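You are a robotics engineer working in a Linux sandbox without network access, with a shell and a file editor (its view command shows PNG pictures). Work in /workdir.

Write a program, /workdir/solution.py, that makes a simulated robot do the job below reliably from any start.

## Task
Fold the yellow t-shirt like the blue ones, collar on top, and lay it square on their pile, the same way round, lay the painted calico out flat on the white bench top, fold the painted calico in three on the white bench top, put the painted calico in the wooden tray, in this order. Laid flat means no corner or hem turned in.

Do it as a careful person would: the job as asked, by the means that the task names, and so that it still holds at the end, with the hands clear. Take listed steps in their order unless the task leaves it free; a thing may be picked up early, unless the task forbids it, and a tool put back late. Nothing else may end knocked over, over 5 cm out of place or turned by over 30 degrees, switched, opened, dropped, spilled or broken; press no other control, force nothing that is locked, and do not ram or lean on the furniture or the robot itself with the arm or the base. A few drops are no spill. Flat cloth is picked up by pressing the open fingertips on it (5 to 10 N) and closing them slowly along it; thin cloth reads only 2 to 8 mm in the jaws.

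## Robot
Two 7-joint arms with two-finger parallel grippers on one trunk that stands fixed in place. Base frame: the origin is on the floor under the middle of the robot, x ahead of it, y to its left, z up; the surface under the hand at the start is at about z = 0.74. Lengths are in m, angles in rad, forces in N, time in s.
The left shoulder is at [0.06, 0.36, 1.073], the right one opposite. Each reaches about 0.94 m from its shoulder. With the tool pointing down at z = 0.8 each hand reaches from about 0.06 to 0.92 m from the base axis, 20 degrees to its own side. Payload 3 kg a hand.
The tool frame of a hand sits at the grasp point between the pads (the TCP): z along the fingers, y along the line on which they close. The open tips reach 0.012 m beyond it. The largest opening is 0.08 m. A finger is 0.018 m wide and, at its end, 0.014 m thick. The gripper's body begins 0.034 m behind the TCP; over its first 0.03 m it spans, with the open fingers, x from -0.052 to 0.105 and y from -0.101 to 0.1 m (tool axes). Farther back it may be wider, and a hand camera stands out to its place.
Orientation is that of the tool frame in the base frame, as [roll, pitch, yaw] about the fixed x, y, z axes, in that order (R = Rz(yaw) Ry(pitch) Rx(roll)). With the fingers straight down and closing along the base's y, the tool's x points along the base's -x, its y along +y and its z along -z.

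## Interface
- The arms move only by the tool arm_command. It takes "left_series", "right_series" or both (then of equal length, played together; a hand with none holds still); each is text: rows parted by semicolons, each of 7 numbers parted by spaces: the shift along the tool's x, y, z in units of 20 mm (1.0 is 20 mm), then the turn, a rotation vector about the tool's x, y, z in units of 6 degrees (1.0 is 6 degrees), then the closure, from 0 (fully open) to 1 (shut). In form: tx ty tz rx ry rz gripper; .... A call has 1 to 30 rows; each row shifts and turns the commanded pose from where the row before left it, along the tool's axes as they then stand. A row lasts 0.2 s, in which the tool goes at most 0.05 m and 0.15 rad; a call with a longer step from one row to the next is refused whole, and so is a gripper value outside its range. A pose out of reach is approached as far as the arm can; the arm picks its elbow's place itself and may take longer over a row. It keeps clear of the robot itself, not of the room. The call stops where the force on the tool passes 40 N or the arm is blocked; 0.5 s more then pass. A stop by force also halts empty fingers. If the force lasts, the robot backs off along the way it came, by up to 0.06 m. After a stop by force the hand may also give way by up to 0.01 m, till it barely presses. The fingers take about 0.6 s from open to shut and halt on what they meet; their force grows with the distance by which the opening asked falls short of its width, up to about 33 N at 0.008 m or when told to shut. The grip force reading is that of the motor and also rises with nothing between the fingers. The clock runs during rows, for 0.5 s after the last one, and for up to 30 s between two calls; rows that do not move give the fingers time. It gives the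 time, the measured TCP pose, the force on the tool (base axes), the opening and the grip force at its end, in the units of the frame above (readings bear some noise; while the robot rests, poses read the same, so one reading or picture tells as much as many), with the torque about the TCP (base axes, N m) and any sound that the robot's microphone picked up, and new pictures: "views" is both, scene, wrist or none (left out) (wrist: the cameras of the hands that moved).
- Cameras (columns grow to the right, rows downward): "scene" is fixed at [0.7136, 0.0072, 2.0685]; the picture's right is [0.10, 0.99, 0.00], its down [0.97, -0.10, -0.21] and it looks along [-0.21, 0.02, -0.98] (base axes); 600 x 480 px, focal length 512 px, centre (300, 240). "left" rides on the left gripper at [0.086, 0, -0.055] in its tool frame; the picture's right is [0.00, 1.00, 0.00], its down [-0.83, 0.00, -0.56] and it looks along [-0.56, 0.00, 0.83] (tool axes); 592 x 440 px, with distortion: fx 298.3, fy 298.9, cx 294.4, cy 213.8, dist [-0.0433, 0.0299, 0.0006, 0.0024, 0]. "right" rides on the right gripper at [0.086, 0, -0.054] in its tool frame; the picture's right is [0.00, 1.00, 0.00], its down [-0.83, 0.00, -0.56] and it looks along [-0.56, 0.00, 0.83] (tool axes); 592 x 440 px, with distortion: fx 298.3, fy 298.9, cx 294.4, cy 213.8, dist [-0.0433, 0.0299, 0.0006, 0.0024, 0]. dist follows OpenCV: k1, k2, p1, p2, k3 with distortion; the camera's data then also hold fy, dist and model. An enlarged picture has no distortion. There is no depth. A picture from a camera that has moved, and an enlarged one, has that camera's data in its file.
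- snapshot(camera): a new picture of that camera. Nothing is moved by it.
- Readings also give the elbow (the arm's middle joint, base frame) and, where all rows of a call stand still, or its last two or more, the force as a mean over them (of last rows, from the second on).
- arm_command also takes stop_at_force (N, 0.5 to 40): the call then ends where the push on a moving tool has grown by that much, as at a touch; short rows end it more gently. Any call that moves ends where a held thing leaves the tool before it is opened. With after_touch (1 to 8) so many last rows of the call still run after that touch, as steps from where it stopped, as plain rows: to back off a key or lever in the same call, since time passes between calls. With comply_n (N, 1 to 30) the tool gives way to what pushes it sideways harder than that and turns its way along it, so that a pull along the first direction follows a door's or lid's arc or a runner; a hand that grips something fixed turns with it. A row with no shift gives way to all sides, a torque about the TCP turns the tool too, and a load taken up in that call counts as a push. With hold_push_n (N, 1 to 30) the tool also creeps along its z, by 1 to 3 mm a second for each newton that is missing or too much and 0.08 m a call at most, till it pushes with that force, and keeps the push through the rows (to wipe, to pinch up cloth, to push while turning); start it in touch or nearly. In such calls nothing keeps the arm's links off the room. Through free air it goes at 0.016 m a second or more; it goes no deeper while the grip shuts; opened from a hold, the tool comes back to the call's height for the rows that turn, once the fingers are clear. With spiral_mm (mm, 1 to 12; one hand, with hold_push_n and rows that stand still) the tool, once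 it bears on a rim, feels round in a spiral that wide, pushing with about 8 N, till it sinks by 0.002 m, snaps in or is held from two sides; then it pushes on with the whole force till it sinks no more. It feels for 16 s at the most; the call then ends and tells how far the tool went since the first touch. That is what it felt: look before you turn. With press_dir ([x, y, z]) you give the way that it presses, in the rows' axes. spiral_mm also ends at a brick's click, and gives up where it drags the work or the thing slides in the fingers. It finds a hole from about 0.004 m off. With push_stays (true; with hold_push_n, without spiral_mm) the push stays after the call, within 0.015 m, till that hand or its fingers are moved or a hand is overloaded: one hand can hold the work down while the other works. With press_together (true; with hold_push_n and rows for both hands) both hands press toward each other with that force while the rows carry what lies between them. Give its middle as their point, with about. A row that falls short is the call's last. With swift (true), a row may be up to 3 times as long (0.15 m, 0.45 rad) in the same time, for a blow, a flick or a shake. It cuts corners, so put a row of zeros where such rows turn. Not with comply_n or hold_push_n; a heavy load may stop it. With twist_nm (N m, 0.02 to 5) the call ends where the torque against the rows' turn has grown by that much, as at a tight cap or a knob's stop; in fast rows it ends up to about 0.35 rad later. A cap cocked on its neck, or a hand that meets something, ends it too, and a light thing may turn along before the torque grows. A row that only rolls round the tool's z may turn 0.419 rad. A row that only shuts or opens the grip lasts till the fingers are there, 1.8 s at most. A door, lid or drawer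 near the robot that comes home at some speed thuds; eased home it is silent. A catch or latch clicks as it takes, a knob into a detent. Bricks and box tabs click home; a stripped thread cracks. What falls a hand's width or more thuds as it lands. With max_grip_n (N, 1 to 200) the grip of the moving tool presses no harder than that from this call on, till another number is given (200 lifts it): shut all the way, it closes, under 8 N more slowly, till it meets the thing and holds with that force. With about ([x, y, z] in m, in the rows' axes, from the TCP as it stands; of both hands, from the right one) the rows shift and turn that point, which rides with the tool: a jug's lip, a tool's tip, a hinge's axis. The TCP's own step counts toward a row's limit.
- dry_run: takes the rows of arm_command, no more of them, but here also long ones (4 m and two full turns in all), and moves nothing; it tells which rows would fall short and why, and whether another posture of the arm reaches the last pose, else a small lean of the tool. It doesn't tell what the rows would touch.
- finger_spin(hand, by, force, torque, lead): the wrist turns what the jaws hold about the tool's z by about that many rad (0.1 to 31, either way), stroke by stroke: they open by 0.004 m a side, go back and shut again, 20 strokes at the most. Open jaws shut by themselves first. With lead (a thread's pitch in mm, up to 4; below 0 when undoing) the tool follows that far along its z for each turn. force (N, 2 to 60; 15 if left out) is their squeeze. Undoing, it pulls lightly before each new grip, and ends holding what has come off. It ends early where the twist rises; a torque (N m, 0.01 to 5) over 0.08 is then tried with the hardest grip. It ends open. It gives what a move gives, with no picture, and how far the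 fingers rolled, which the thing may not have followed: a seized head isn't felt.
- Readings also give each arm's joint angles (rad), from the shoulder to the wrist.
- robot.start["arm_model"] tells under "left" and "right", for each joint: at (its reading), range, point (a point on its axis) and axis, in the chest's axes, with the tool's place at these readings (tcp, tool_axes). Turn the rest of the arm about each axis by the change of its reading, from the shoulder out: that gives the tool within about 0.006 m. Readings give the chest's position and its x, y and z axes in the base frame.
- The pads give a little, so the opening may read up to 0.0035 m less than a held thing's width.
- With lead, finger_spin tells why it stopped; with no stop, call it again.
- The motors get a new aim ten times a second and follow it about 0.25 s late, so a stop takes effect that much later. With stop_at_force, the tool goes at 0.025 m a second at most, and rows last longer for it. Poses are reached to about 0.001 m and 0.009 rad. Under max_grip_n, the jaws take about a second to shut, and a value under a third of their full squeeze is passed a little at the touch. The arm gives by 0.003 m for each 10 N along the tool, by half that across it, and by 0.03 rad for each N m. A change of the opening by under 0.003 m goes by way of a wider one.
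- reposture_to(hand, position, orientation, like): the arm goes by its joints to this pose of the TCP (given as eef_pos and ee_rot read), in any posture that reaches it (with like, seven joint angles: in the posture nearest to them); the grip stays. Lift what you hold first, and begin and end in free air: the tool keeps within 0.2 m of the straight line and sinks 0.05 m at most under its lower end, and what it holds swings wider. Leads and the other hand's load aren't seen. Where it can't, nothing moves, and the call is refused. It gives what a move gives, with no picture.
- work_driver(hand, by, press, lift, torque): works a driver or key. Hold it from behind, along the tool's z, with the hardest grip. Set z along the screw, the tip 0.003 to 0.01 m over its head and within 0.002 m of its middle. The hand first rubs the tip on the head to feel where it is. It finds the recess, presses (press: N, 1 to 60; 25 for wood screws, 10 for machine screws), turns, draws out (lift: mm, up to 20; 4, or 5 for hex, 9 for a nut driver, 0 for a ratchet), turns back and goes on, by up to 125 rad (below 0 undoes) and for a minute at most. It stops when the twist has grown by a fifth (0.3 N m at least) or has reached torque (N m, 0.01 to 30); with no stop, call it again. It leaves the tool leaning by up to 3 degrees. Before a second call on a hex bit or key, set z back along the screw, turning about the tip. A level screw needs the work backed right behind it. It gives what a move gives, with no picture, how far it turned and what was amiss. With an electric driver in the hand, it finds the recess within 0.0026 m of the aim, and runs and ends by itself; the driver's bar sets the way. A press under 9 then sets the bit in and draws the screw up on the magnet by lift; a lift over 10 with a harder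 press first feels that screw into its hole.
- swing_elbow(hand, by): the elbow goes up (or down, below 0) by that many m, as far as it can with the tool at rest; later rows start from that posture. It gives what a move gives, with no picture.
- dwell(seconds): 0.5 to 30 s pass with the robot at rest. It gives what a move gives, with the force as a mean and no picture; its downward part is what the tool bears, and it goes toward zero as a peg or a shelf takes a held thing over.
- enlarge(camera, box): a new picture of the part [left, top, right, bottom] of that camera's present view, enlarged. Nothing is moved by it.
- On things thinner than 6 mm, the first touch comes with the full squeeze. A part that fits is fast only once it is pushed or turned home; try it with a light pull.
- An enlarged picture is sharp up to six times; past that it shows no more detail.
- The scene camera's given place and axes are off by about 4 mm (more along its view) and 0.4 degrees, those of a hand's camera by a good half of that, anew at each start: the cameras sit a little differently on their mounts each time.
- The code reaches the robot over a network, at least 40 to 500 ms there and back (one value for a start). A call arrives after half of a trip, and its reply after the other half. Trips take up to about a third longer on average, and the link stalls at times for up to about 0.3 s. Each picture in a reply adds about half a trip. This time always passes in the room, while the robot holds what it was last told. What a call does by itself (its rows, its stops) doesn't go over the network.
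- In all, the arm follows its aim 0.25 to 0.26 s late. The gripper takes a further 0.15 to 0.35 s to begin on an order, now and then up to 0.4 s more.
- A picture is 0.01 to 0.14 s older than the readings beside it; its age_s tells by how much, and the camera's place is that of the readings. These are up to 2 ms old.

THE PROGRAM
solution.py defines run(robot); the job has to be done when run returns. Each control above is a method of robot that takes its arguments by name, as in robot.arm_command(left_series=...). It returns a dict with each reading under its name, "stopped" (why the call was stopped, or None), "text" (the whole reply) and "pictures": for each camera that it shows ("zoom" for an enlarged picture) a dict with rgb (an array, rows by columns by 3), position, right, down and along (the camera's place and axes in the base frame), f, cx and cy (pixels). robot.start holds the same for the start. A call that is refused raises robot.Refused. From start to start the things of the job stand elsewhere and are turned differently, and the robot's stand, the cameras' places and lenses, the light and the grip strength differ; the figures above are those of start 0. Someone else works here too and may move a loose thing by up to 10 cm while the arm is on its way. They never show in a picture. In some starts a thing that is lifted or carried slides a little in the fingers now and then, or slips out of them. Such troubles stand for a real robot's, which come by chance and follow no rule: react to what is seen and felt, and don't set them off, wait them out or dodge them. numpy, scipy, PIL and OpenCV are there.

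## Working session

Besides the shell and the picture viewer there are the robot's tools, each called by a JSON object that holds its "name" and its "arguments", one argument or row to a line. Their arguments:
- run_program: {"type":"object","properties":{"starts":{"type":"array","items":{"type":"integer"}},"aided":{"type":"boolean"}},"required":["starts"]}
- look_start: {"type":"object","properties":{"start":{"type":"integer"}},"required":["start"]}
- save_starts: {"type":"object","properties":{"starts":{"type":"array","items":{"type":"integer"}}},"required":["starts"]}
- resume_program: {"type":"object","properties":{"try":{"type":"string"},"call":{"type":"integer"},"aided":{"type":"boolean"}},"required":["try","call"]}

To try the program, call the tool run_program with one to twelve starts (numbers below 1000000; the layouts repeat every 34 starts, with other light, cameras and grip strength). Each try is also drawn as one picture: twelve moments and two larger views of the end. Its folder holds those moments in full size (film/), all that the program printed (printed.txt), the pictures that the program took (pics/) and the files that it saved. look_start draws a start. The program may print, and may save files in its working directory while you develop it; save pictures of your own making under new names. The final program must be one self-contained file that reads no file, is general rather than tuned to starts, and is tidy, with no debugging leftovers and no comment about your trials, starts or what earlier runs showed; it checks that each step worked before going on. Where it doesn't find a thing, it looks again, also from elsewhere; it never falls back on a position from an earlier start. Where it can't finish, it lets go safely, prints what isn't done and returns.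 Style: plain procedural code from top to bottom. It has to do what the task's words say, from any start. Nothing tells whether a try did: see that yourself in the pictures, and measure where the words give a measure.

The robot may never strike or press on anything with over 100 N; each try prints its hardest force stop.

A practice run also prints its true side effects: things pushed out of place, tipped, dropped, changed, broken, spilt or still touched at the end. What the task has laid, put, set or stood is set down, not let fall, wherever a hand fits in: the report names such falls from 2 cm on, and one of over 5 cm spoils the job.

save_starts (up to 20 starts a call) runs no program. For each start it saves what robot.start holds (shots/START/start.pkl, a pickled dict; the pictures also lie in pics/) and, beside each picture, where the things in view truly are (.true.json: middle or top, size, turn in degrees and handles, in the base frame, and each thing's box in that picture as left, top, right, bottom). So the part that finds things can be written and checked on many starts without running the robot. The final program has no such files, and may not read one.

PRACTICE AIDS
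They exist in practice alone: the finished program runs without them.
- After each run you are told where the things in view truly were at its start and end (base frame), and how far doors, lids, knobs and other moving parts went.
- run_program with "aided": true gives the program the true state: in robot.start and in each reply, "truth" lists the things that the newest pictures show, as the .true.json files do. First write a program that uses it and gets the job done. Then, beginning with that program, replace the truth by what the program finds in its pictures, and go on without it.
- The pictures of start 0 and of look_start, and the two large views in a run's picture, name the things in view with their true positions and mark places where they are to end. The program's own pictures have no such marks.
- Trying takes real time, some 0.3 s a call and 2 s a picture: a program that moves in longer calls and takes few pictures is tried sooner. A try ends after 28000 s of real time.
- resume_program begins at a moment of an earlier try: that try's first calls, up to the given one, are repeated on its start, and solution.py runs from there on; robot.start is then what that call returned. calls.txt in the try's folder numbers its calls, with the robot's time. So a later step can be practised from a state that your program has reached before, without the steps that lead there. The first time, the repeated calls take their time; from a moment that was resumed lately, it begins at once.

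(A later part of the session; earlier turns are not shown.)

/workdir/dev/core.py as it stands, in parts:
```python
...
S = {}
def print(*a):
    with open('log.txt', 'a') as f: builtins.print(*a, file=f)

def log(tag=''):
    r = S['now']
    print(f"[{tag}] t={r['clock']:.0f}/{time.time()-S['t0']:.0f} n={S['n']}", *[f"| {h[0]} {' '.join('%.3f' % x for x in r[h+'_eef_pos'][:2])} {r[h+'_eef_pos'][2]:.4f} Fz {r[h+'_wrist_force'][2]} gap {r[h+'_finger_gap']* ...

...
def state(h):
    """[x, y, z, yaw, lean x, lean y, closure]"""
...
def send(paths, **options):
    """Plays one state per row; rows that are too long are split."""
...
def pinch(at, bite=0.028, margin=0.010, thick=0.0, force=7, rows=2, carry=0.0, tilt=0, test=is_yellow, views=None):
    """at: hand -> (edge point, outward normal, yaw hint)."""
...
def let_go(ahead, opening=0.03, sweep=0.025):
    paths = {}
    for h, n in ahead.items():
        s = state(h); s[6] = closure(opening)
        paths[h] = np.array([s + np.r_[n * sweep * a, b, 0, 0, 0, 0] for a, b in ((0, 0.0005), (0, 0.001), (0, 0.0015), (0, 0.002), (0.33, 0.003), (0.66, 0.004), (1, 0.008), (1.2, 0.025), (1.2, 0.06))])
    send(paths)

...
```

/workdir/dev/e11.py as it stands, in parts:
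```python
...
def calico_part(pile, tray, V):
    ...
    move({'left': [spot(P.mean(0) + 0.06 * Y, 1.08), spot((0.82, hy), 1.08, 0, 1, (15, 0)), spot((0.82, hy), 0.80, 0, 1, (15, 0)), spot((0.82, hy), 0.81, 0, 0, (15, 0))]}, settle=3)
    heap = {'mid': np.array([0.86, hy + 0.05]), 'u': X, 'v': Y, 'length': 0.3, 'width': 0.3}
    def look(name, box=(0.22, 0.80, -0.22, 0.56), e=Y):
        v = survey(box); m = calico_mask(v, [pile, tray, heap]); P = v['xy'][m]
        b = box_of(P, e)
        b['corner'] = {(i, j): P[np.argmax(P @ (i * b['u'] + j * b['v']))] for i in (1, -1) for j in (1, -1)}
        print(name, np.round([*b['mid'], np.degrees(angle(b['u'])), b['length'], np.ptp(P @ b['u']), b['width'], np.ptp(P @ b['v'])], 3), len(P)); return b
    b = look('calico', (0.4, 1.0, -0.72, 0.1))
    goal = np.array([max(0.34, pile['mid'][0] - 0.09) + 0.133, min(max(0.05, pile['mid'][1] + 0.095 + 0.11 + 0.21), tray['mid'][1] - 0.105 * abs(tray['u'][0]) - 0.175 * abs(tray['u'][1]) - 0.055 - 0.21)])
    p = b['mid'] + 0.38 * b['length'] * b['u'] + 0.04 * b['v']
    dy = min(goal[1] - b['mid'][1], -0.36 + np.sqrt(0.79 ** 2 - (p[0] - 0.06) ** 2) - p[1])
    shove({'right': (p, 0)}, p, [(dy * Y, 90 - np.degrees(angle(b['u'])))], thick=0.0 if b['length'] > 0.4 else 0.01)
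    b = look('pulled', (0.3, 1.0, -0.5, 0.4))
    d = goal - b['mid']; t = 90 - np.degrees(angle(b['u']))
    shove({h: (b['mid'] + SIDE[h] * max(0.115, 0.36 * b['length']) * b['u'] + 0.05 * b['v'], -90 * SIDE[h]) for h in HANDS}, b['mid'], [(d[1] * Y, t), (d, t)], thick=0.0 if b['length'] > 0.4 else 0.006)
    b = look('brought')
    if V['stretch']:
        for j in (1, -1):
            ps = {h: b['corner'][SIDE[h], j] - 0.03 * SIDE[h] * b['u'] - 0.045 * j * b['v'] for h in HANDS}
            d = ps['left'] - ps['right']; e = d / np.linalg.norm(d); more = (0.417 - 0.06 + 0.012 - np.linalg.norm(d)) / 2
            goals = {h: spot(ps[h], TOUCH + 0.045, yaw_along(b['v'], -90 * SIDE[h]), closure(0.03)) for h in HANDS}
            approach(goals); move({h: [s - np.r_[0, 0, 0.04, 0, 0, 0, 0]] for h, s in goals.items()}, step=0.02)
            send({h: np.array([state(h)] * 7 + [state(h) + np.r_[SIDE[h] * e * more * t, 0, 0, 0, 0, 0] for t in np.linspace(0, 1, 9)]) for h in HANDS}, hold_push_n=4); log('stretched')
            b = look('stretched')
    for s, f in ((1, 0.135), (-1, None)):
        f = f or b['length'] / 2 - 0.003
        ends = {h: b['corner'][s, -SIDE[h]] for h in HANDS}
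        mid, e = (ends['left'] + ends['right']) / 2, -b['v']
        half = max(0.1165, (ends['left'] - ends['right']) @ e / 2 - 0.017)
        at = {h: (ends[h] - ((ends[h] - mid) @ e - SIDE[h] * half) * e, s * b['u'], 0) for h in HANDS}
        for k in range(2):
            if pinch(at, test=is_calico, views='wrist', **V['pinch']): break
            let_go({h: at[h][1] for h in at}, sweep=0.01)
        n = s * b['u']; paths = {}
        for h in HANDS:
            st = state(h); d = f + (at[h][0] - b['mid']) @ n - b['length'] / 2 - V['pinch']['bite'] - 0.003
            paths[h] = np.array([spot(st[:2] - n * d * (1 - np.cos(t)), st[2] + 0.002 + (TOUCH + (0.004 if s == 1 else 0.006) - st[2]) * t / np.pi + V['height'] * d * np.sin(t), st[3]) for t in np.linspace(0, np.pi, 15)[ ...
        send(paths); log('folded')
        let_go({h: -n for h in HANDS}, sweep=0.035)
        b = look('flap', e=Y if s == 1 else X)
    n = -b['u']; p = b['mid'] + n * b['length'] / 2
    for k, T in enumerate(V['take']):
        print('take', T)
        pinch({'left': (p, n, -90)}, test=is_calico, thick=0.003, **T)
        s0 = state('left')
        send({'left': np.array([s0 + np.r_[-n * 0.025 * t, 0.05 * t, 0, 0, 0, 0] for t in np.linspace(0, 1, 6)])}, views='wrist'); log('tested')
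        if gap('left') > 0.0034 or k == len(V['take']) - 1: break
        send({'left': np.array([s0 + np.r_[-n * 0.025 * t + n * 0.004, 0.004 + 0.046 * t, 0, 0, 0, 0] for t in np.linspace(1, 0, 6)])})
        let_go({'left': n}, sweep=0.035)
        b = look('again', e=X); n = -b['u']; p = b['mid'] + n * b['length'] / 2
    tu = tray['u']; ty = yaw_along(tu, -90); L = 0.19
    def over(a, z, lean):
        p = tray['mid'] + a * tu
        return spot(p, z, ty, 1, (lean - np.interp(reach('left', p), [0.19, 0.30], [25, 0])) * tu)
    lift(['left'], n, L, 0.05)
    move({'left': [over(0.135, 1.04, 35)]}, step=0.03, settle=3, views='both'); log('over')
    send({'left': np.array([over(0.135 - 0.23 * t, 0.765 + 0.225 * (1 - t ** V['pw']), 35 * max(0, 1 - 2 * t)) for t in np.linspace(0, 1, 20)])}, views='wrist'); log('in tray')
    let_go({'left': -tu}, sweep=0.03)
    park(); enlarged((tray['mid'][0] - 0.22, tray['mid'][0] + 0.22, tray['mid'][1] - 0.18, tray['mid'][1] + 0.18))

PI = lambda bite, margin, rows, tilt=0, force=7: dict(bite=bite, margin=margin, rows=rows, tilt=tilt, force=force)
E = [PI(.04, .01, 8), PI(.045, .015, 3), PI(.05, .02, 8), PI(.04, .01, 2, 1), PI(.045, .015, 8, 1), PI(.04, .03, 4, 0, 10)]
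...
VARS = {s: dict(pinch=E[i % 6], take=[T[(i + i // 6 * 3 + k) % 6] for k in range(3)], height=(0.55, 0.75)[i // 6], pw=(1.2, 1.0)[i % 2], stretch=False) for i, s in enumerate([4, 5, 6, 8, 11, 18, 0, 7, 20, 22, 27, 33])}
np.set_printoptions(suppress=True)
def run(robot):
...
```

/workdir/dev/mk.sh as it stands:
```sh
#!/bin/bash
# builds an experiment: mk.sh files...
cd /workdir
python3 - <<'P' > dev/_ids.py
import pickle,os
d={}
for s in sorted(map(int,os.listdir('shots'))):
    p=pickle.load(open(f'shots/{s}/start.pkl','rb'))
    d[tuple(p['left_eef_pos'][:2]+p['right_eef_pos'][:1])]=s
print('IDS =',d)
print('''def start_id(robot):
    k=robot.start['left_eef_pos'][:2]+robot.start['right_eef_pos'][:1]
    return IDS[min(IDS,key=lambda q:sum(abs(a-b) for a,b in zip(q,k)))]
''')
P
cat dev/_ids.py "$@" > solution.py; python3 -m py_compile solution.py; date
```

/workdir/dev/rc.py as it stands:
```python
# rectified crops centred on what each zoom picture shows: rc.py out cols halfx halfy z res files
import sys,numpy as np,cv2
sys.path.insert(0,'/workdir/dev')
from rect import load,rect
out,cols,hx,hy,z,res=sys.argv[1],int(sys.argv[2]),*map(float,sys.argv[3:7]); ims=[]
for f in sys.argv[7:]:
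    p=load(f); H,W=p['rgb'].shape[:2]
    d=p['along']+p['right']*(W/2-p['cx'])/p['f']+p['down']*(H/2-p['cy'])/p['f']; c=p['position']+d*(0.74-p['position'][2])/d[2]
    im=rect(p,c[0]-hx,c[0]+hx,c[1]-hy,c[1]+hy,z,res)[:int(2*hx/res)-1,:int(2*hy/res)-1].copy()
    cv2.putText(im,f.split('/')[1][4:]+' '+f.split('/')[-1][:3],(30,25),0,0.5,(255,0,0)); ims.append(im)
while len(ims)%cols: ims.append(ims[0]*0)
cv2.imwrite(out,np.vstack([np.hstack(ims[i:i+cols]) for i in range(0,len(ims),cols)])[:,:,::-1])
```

View /tmp/c.png

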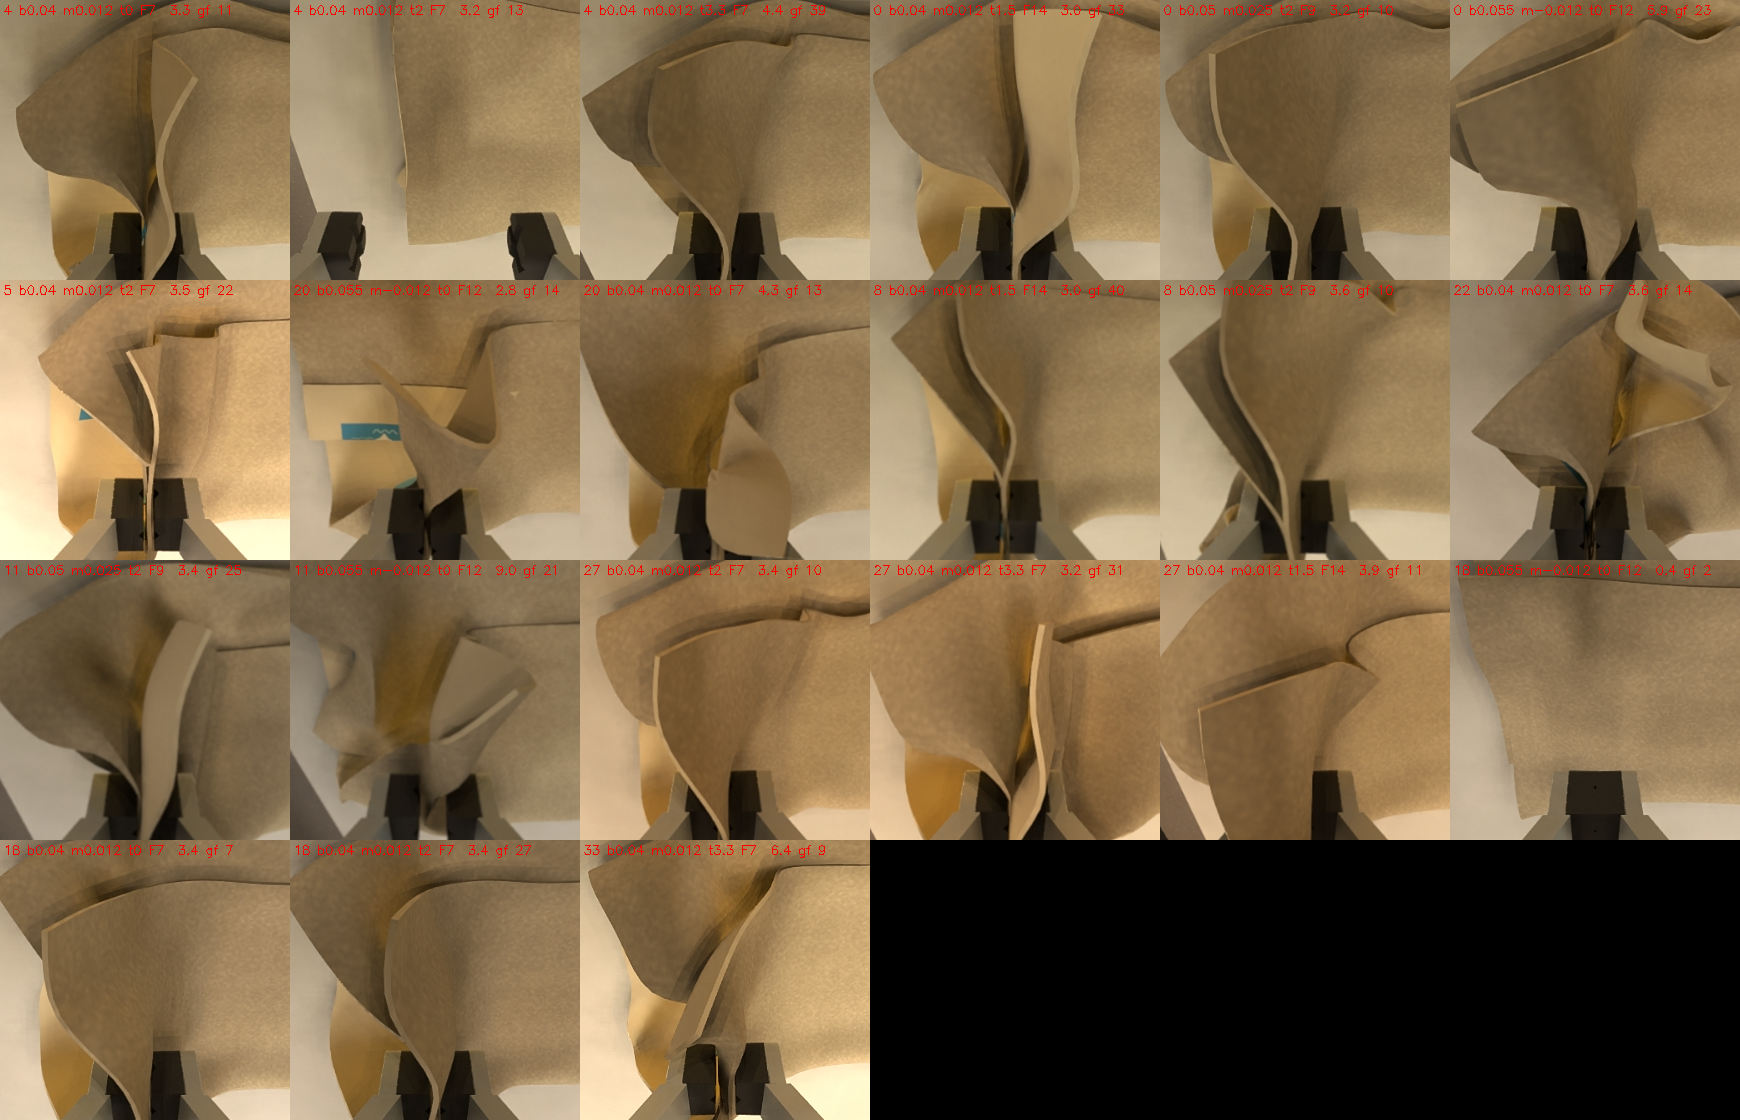

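```bash
cd /workdir; python3 - <<'P'
import glob,json,cv2,numpy as np,sys
sys.path.insert(0,'dev')
from rect import load
from lib0 import project
ims=[]
for s in [5,18,33,8,27]:
    d=f'runs/014_start{s}'
    f=sorted(glob.glob(d+'/pics/*_scene.png'))[-1]; w=sorted(glob.glob(d+'/pics/*_left.png'))
    a=cv2.resize(cv2.imread(w[-2]),(340,253)); b=cv2.resize(cv2.imread(w[-1]),(340,253))
    cv2.putText(a,str(s),(3,14),0,0.6,(0,0,255)); ims.append(np.vstack([a,b]))
cv2.imwrite('/tmp/c.png',np.hstack(ims))
P
ls runs/014_start5/film | tr '\n' ' '
```

```text
00_0s.png 01_6s.png 02_23s.png 03_34s.png 04_46s.png 05_58s.png 06_80s.png 07_92s.png 08_108s.png 09_125s.png 10_144s.png 11_161s.png 
```

View /tmp/c.png

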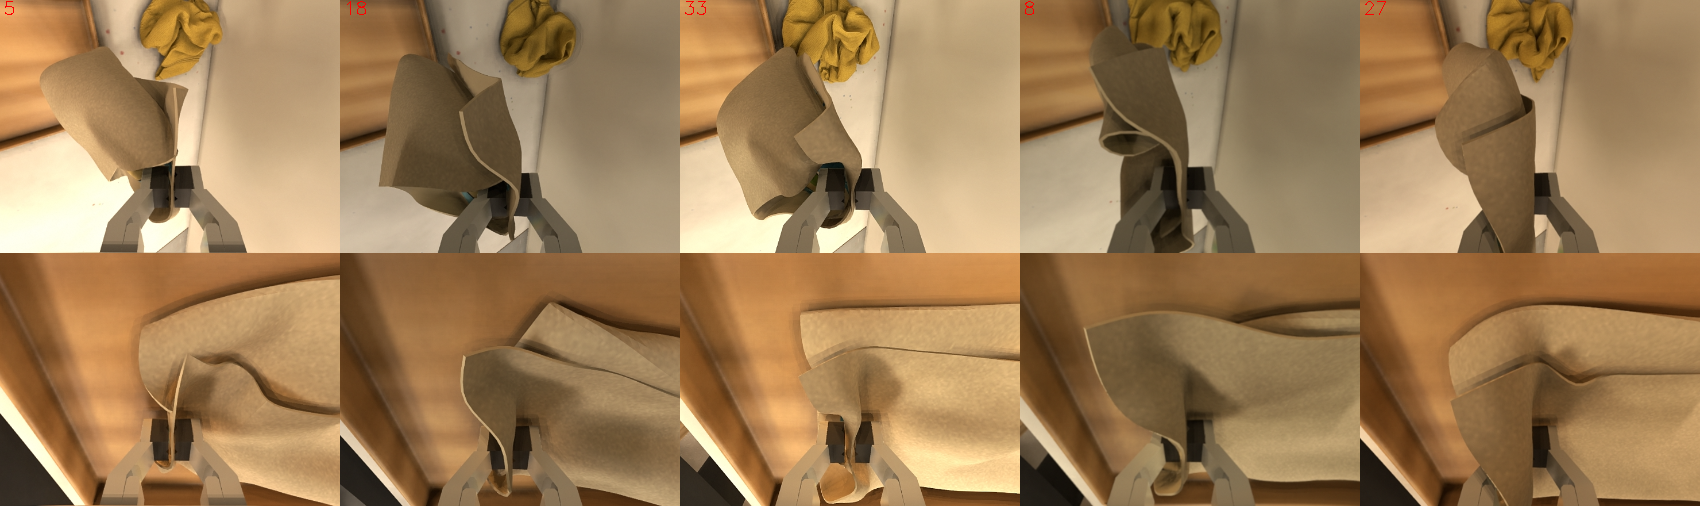

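```bash
cd /workdir
python3 - <<'P'
s=open('dev/e11.py').read()
a=s.index("    n = -b['u']; p = b['mid']"); b=s.index("    tu = tray['u']")
s=s[:a]+'''    for k, T in enumerate(V['take']):
        T = dict(T); slow = T.pop('slow', 0)
        n = b['u'] * (1 if k % 2 == 0 else -1); p = b['mid'] + n * b['length'] / 2
        print('take', V['take'][k])
        if slow: send({'left': np.array([state('left')])}, max_grip_n=slow)
        pinch({'left': (p, n, -90)}, test=is_calico, thick=0.003, **T)
        s0 = state('left'); s0[6] = 1
        send({'left': np.array([s0 + np.r_[-n * 0.025 * t, 0.05 * t, 0, 0, 0, 0] for t in np.linspace(0, 1, 6)])}, views='wrist', max_grip_n=200); log('tested')
        cv2.imwrite(f'test{k}.png', S['now']['pictures']['left']['rgb'][:, :, ::-1])
        if k == len(V['take']) - 1: break
        send({'left': np.array([s0 + np.r_[-n * 0.025 * t + n * 0.004, 0.004 + 0.046 * t, 0, 0, 0, 0] for t in np.linspace(1, 0, 6)])})
        let_go({'left': n}, sweep=0.035)
        b = look('again', e=X)
'''+s[b:]
a=s.index("PI = lambda"); b=s.index("np.set_print")
s=s[:a]+'''PI = lambda bite, margin, rows, tilt=0, force=7, **k: dict(bite=bite, margin=margin, rows=rows, tilt=tilt, force=force, **k)
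T = [PI(.05, .025, 1, 2), PI(.05, .025, 1, 1.3, 13), PI(.05, .005, 1, 2.5), PI(.04, .005, 1, 3.5), PI(.06, .015, 1, 2), PI(.06, .015, 6, 2),
     PI(.05, .01, 1, 5), PI(.05, .01, 6, 4, 10), PI(.05, .01, 1, 3, slow=7), PI(.05, .01, 1, 0, 18), PI(.05, .01, 3, 3, carry=1), PI(.065, .01, 3, 0, 5)]
VARS = {s: dict(pinch=PI(.04, .01, 8), take=[T[(i + 5 * k) % 12] for k in range(6)], height=0.6, pw=1.0, stretch=False) for i, s in enumerate([4, 5, 6, 8, 11, 18, 0, 32, 20, 22, 27, 33])}
'''+s[b:]
s=s.replace("((1, 0.135), (-1, None))","((1, 0.138), (-1, None))").replace("b['length'] / 2 - 0.003\n        ends","b['length'] / 2 - 0.001\n        ends")
s=s.replace("max(0.34, pile['mid'][0] - 0.09) + 0.133","max(0.36, pile['mid'][0] - 0.09) + 0.133")
open('dev/e12.py','w').write(s)
P
bash dev/mk.sh dev/core.py dev/see.py dev/e12.py; python3 dev/mock.py 4 2>&1 | tail -5
```

```text
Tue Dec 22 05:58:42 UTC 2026
4 ok 266
```

{"name": "run_program", "arguments": {
  "starts": [4,5,6,8,11,18,0,32,20,22,27,33]
}}

```text
start 4: the program ran to its end; ended at 284 s after 90 calls; force stops 0; side effects: none; picture: runs/015_start4/film.png
truly, at the start (base frame, m): yellow t-shirt middle [0.512, 0.134, 0.742]; painted calico middle [0.712, -0.326, 0.741]; white bench top top [0.597, 0.1, 0.74], turned -90.0 degrees; calico tray top [0.467, 0.525, 0.745], turned 0.0 degrees; folded blue t-shirt middle [0.404, -0.272, 0.771], turned -86.0 degrees; folded blue t-shirt middle [0.404, -0.267, 0.75], turned -89.0 degrees; wooden tray middle [0.467, 0.525, 0.752], turned 0.0 degrees
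truly, at the end (base frame, m): yellow t-shirt middle [0.827, 0.554, 0.768]; painted calico middle [0.464, 0.516, 0.751]; white bench top top [0.597, 0.1, 0.74], turned -90.0 degrees; calico tray top [0.467, 0.525, 0.745], turned 0.0 degrees

start 5: the program ran to its end; ended at 258 s after 85 calls; force stops 0; side effects: none; picture: runs/015_start5/film.png
truly, at the start (base frame, m): yellow t-shirt middle [0.516, 0.088, 0.742]; painted calico middle [0.699, -0.347, 0.741]; white bench top top [0.597, 0.05, 0.74], turned -90.0 degrees; calico tray top [0.467, 0.475, 0.745], turned 0.0 degrees; folded blue t-shirt middle [0.405, -0.328, 0.771], turned -88.0 degrees; folded blue t-shirt middle [0.404, -0.324, 0.75], turned -91.0 degrees; wooden tray middle [0.467, 0.475, 0.752], turned 0.0 degrees
truly, at the end (base frame, m): yellow t-shirt middle [0.824, 0.522, 0.768]; painted calico middle [0.461, 0.471, 0.752]; white bench top top [0.597, 0.05, 0.74], turned -90.0 degrees; calico tray top [0.467, 0.475, 0.745], turned 0.0 degrees

start 6: the program ran to its end; ended at 274 s after 86 calls; force stops 1, the hardest at 40 N; side effects: none; picture: runs/015_start6/film.png
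truly, at the start (base frame, m): yellow t-shirt middle [0.478, 0.12, 0.742]; painted calico middle [0.686, -0.32, 0.741]; white bench top top [0.547, 0.1, 0.74], turned -90.0 degrees; calico tray top [0.425, 0.549, 0.745], turned -165.0 degrees; folded blue t-shirt middle [0.353, -0.278, 0.771], turned -92.0 degrees; folded blue t-shirt middle [0.352, -0.277, 0.75], turned -95.0 degrees
truly, at the end (base frame, m): yellow t-shirt middle [0.82, 0.563, 0.768]; painted calico middle [0.43, 0.554, 0.751]; white bench top top [0.547, 0.1, 0.74], turned -90.0 degrees; calico tray top [0.425, 0.549, 0.745], turned -165.0 degrees

start 8: the program ran to its end; ended at 299 s after 87 calls; force stops 0; side effects: none; picture: runs/015_start8/film.png
truly, at the start (base frame, m): yellow t-shirt middle [0.588, 0.147, 0.742]; painted calico middle [0.767, -0.295, 0.741]; white bench top top [0.647, 0.1, 0.74], turned -90.0 degrees; calico tray top [0.517, 0.525, 0.745], turned 0.0 degrees; folded blue t-shirt middle [0.46, -0.263, 0.771], turned -86.0 degrees; folded blue t-shirt middle [0.461, -0.258, 0.75], turned -89.0 degrees
truly, at the end (base frame, m): yellow t-shirt middle [0.823, 0.556, 0.767]; painted calico middle [0.494, 0.515, 0.75]; white bench top top [0.647, 0.1, 0.74], turned -90.0 degrees; calico tray top [0.517, 0.525, 0.745], turned 0.0 degrees

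start 11: the program ran to its end; ended at 278 s after 85 calls; force stops 0; side effects: none; picture: runs/015_start11/film.png
truly, at the start (base frame, m): yellow t-shirt middle [0.566, 0.044, 0.742]; painted calico middle [0.754, -0.382, 0.741]; white bench top top [0.647, 0.0, 0.74], turned -90.0 degrees; calico tray top [0.517, 0.425, 0.745], turned 0.0 degrees; folded blue t-shirt middle [0.449, -0.383, 0.771], turned -90.0 degrees; folded blue t-shirt middle [0.448, -0.381, 0.75], turned -93.0 degrees
truly, at the end (base frame, m): yellow t-shirt middle [0.823, 0.459, 0.768]; painted calico middle [0.513, 0.417, 0.751]; white bench top top [0.647, 0.0, 0.74], turned -90.0 degrees; calico tray top [0.517, 0.425, 0.745], turned 0.0 degrees

start 18: the program ran to its end; ended at 264 s after 87 calls; force stops 1, the hardest at 40 N; side effects: none; picture: runs/015_start18/film.png
truly, at the start (base frame, m): yellow t-shirt middle [0.458, 0.136, 0.742]; painted calico middle [0.694, -0.327, 0.741]; white bench top top [0.547, 0.1, 0.74], turned -90.0 degrees; calico tray top [0.417, 0.525, 0.745], turned 0.0 degrees; folded blue t-shirt middle [0.357, -0.261, 0.771], turned -89.0 degrees; folded blue t-shirt middle [0.356, -0.258, 0.75], turned -91.0 degrees; wooden tray middle [0.417, 0.525, 0.752], turned 0.0 degrees
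truly, at the end (base frame, m): yellow t-shirt middle [0.823, 0.557, 0.769]; painted calico middle [0.427, 0.525, 0.749]; white bench top top [0.547, 0.1, 0.74], turned -90.0 degrees; calico tray top [0.417, 0.525, 0.745], turned 0.0 degrees

start 0: the program ran to its end; ended at 262 s after 87 calls; force stops 1, the hardest at 40 N; side effects: none; picture: runs/015_start0/film.png
truly, at the start (base frame, m): yellow t-shirt middle [0.478, 0.02, 0.742]; painted calico middle [0.676, -0.444, 0.741]; white bench top top [0.547, 0.0, 0.74], turned -90.0 degrees; calico tray top [0.384, 0.477, 0.745], turned -3.0 degrees; folded blue t-shirt middle [0.354, -0.372, 0.771], turned -93.0 degrees; folded blue t-shirt middle [0.353, -0.371, 0.75], turned -95.0 degrees
truly, at the end (base frame, m): yellow t-shirt middle [0.822, 0.517, 0.77]; painted calico middle [0.361, 0.477, 0.75]; white bench top top [0.547, 0.0, 0.74], turned -90.0 degrees; calico tray top [0.384, 0.477, 0.745], turned -3.0 degrees

start 32: the program ran to its end; ended at 277 s after 87 calls; force stops 0; side effects: none; picture: runs/015_start32/film.png
truly, at the start (base frame, m): yellow t-shirt middle [0.562, 0.145, 0.742]; painted calico middle [0.753, -0.316, 0.741]; white bench top top [0.647, 0.1, 0.74], turned -90.0 degrees; calico tray top [0.517, 0.525, 0.745], turned 0.0 degrees; folded blue t-shirt middle [0.459, -0.234, 0.771], turned -91.0 degrees; folded blue t-shirt middle [0.457, -0.233, 0.75], turned -94.0 degrees; wooden tray middle [0.517, 0.525, 0.752], turned 0.0 degrees
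truly, at the end (base frame, m): yellow t-shirt middle [0.825, 0.548, 0.765]; painted calico middle [0.511, 0.52, 0.753]; white bench top top [0.647, 0.1, 0.74], turned -90.0 degrees; calico tray top [0.517, 0.525, 0.745], turned 0.0 degrees

start 20: the program ran to its end; ended at 278 s after 87 calls; force stops 0; side effects: none; picture: runs/015_start20/film.png
truly, at the start (base frame, m): yellow t-shirt middle [0.443, 0.133, 0.742]; painted calico middle [0.65, -0.325, 0.741]; white bench top top [0.547, 0.1, 0.74], turned -90.0 degrees; calico tray top [0.417, 0.525, 0.745], turned 0.0 degrees; folded blue t-shirt middle [0.353, -0.249, 0.771], turned -85.0 degrees; folded blue t-shirt middle [0.354, -0.243, 0.75], turned -88.0 degrees; wooden tray middle [0.417, 0.525, 0.752], turned 0.0 degrees
truly, at the end (base frame, m): yellow t-shirt middle [0.823, 0.562, 0.768]; painted calico middle [0.414, 0.515, 0.751]; white bench top top [0.547, 0.1, 0.74], turned -90.0 degrees; calico tray top [0.417, 0.525, 0.745], turned 0.0 degrees

start 22: the program ran to its end; ended at 287 s after 86 calls; force stops 0; side effects: none; picture: runs/015_start22/film.png
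truly, at the start (base frame, m): yellow t-shirt middle [0.581, 0.032, 0.742]; painted calico middle [0.702, -0.435, 0.741]; white bench top top [0.597, 0.0, 0.74], turned -90.0 degrees; calico tray top [0.467, 0.425, 0.745], turned 0.0 degrees; folded blue t-shirt middle [0.401, -0.366, 0.771], turned -92.0 degrees; folded blue t-shirt middle [0.4, -0.365, 0.75], turned -95.0 degrees; wooden tray middle [0.467, 0.425, 0.752], turned 0.0 degrees
truly, at the end (base frame, m): yellow t-shirt middle [0.816, 0.452, 0.766]; painted calico middle [0.463, 0.4, 0.752]; white bench top top [0.597, 0.0, 0.74], turned -90.0 degrees; calico tray top [0.467, 0.425, 0.745], turned 0.0 degrees

start 27: the program ran to its end; ended at 277 s after 86 calls; force stops 0; side effects: none; picture: runs/015_start27/film.png
truly, at the start (base frame, m): yellow t-shirt middle [0.521, 0.085, 0.742]; painted calico middle [0.716, -0.336, 0.741]; white bench top top [0.597, 0.05, 0.74], turned -90.0 degrees; calico tray top [0.467, 0.475, 0.745], turned 0.0 degrees; folded blue t-shirt middle [0.405, -0.313, 0.771], turned -89.0 degrees; folded blue t-shirt middle [0.403, -0.31, 0.75], turned -91.0 degrees; wooden tray middle [0.467, 0.475, 0.752], turned 0.0 degrees
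truly, at the end (base frame, m): yellow t-shirt middle [0.823, 0.506, 0.768]; painted calico middle [0.46, 0.463, 0.75]; white bench top top [0.597, 0.05, 0.74], turned -90.0 degrees; calico tray top [0.467, 0.475, 0.745], turned 0.0 degrees

start 33: the program ran to its end; ended at 285 s after 86 calls; force stops 0; side effects: none; picture: runs/015_start33/film.png
truly, at the start (base frame, m): yellow t-shirt middle [0.561, 0.131, 0.742]; painted calico middle [0.766, -0.333, 0.741]; white bench top top [0.647, 0.1, 0.74], turned -90.0 degrees; calico tray top [0.517, 0.525, 0.745], turned 0.0 degrees; folded blue t-shirt middle [0.455, -0.263, 0.771], turned -89.0 degrees; folded blue t-shirt middle [0.453, -0.26, 0.75], turned -91.0 degrees; wooden tray middle [0.517, 0.525, 0.752], turned 0.0 degrees
truly, at the end (base frame, m): yellow t-shirt middle [0.821, 0.554, 0.767]; painted calico middle [0.507, 0.518, 0.75]; white bench top top [0.647, 0.1, 0.74], turned -90.0 degrees; calico tray top [0.517, 0.525, 0.745], turned 0.0 degrees
```

```bash
cd /workdir; python3 - <<'P'
import glob,json,re,cv2,numpy as np,collections
G=collections.defaultdict(list)
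for s in [4,5,6,8,11,18,0,32,20,22,27,33]:
    d=f'runs/015_start{s}'; t=open(d+'/log.txt').read(); parts=t.split('\ntake ')
    print(s,re.findall(r'gap ([\d.]+) gf (\d+)',' '.join(l for l in parts[0].split('\n')[4:] if 'pinched' in l)).__repr__().replace("'",'').replace(', ','/'),[l.split()[-4:-1] if 0 else re.findall(r'-?\d+\.\d*',l)[3:7:2] for l in parts[0].split('\n') if l.startswith('flap')],'STOP' in parts[0])
    for k,p in enumerate(parts[1:]):
        key=' '.join(str(v) for v in eval(p.split('\n')[0]).values())
        a=re.search(r'\[pinched.*? (0\.7\d+) Fz (\S+) gap (\S+) gf (\d+)',p); b=re.search(r'\[tested.*gap (\S+) gf (\d+)',p)
        txt=f"{s}.{k} z{a[1][3:]} {b[1]}/{b[2]}"+(' S' if 'STOP' in p else '')
        im=cv2.resize(cv2.imread(f'{d}/test{k}.png')[90:370,150:440],(145,140),interpolation=cv2.INTER_AREA); cv2.putText(im,txt,(1,10),0,0.36,(0,0,255))
        G[key].append((txt,im))
rows=[]
for key in sorted(G):
    print(key,'|',' | '.join(t for t,_ in G[key])); rows.append(np.hstack([i for _,i in G[key]]))
cv2.imwrite('/tmp/c.png',np.vstack([np.hstack(rows[i:i+2]) for i in range(0,12,2)]))
P
fs=""; for s in 4 5 6 8 11 18 0 32 20 22 27 33; do fs="$fs $(ls runs/015_start$s/pics/*zoom.png | tail -1)"; done; python3 dev/rc.py /tmp/b.png 6 0.2 0.14 0.755 0.0012 $fs
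```

```text
4 [(2.5/40)/(2.5/40)/(2.6/40)/(0.2/31)/(2.3/40)/(2.6/39)] [['0.282', '0.269'], ['0.277', '0.143']] False
5 [(2.5/21)/(2.5/21)/(2.7/21)/(2.6/20)] [['0.278', '0.27'], ['0.276', '0.139']] False
6 [(2.4/36)/(2.5/36)/(2.3/36)/(2.3/32)] [['0.273', '0.265'], ['0.273', '0.136']] False
8 [(2.2/41)/(2.2/40)/(2.4/41)/(2.0/41)] [['0.274', '0.268'], ['0.277', '0.137']] False
11 [(2.8/25)/(2.6/25)/(2.8/25)/(2.5/25)] [['0.281', '0.269'], ['0.276', '0.14']] False
18 [(2.6/27)/(2.9/26)/(5.8/3)/(2.4/27)] [['0.278', '0.27'], ['0.275', '0.139']] False
0 [(2.5/33)/(2.5/33)/(2.5/31)/(2.3/33)] [['0.281', '0.269'], ['0.273', '0.136']] False
32 [(2.5/28)/(2.6/28)/(2.5/28)/(1.7/28)] [['0.277', '0.269'], ['0.275', '0.138']] False
20 [(2.5/38)/(2.4/38)/(2.2/38)/(2.5/38)] [['0.277', '0.27'], ['0.275', '0.139']] False
22 [(2.7/22)/(6.0/4)/(2.5/22)/(1.8/22)] [['0.278', '0.269'], ['0.276', '0.138']] False
27 [(6.4/5)/(2.2/30)/(2.3/30)/(2.4/31)] [['0.274', '0.267'], ['0.277', '0.136']] False
33 [(2.2/31)/(2.4/31)/(2.7/31)/(2.5/31)] [['0.276', '0.267'], ['0.273', '0.138']] False
0.04 0.005 1 3.5 7 | 4.3 z545 5.5/40 | 6.5 z550 2.8/36 | 8.0 z573 3.0/41 | 18.2 z547 5.3/27 | 32.4 z549 3.8/28 | 27.1 z564 3.0/31
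0.05 0.005 1 2.5 7 | 5.5 z547 9.9/15 | 6.0 z550 4.1/36 | 11.2 z545 6.2/12 | 0.4 z546 6.4/6 | 22.1 z547 3.5/22 | 33.3 z544 6.0/20
0.05 0.01 1 0 18 | 5.4 z547 6.4/9 | 11.1 z547 3.3/25 | 0.3 z545 4.2/33 | 20.5 z546 4.4/38 | 22.0 z548 4.4/7 | 33.2 z547 5.4/21
0.05 0.01 1 3 7 7 | 4.4 z544 3.6/40 | 8.1 z549 3.0/40 | 18.3 z544 4.9/5 | 32.5 z547 4.2/7 | 20.0 z550 3.8/38 | 27.2 z542 4.8/31
0.05 0.01 1 5 7 | 5.1 z551 10.4/19 | 8.3 z555 3.3/41 | 18.5 z548 6.2/27 | 0.0 z552 4.9/6 | 20.2 z547 4.5/38 | 27.4 z583 3.0/31
0.05 0.01 3 3 7 1 | 4.2 z546 3.9/11 | 6.4 z544 12.3/36 | 18.1 z544 3.7/27 S | 32.3 z548 3.8/28 | 22.5 z548 4.0/22 | 27.0 z546 4.3/31
0.05 0.01 6 4 10 | 6.1 z543 9.1/33 S | 11.3 z547 2.9/25 | 0.5 z544 5.2/33 S | 32.0 z547 4.4/9 | 22.2 z549 4.2/22 | 33.4 z543 10.9/32
0.05 0.025 1 1.3 13 | 4.5 z546 11.3/36 | 5.0 z547 3.6/21 | 8.2 z546 4.1/41 | 18.4 z546 12.8/24 | 20.1 z548 4.8/38 | 27.3 z548 4.6/20
0.05 0.025 1 2 7 | 4.0 z549 11.5/34 | 6.2 z545 3.8/36 | 11.4 z547 8.6/16 | 32.1 z548 3.0/28 | 22.3 z545 5.4/6 | 33.5 z547 7.3/26
0.06 0.015 1 2 7 | 5.3 z547 6.4/12 | 8.5 z547 5.6/41 | 11.0 z544 6.2/18 | 0.2 z548 5.7/25 | 20.4 z547 7.4/19 | 33.1 z549 6.1/14
0.06 0.015 6 2 7 | 4.1 z548 6.7/13 | 6.3 z547 4.5/4 | 11.5 z545 4.4/25 | 18.0 z546 6.6/8 | 32.2 z554 5.6/28 | 22.4 z546 4.1/22
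0.065 0.01 3 0 5 | 5.2 z549 7.9/5 | 8.4 z550 5.2/41 | 0.1 z546 3.6/32 | 20.3 z551 5.5/38 | 27.5 z554 4.8/31 | 33.0 z551 4.0/5
```

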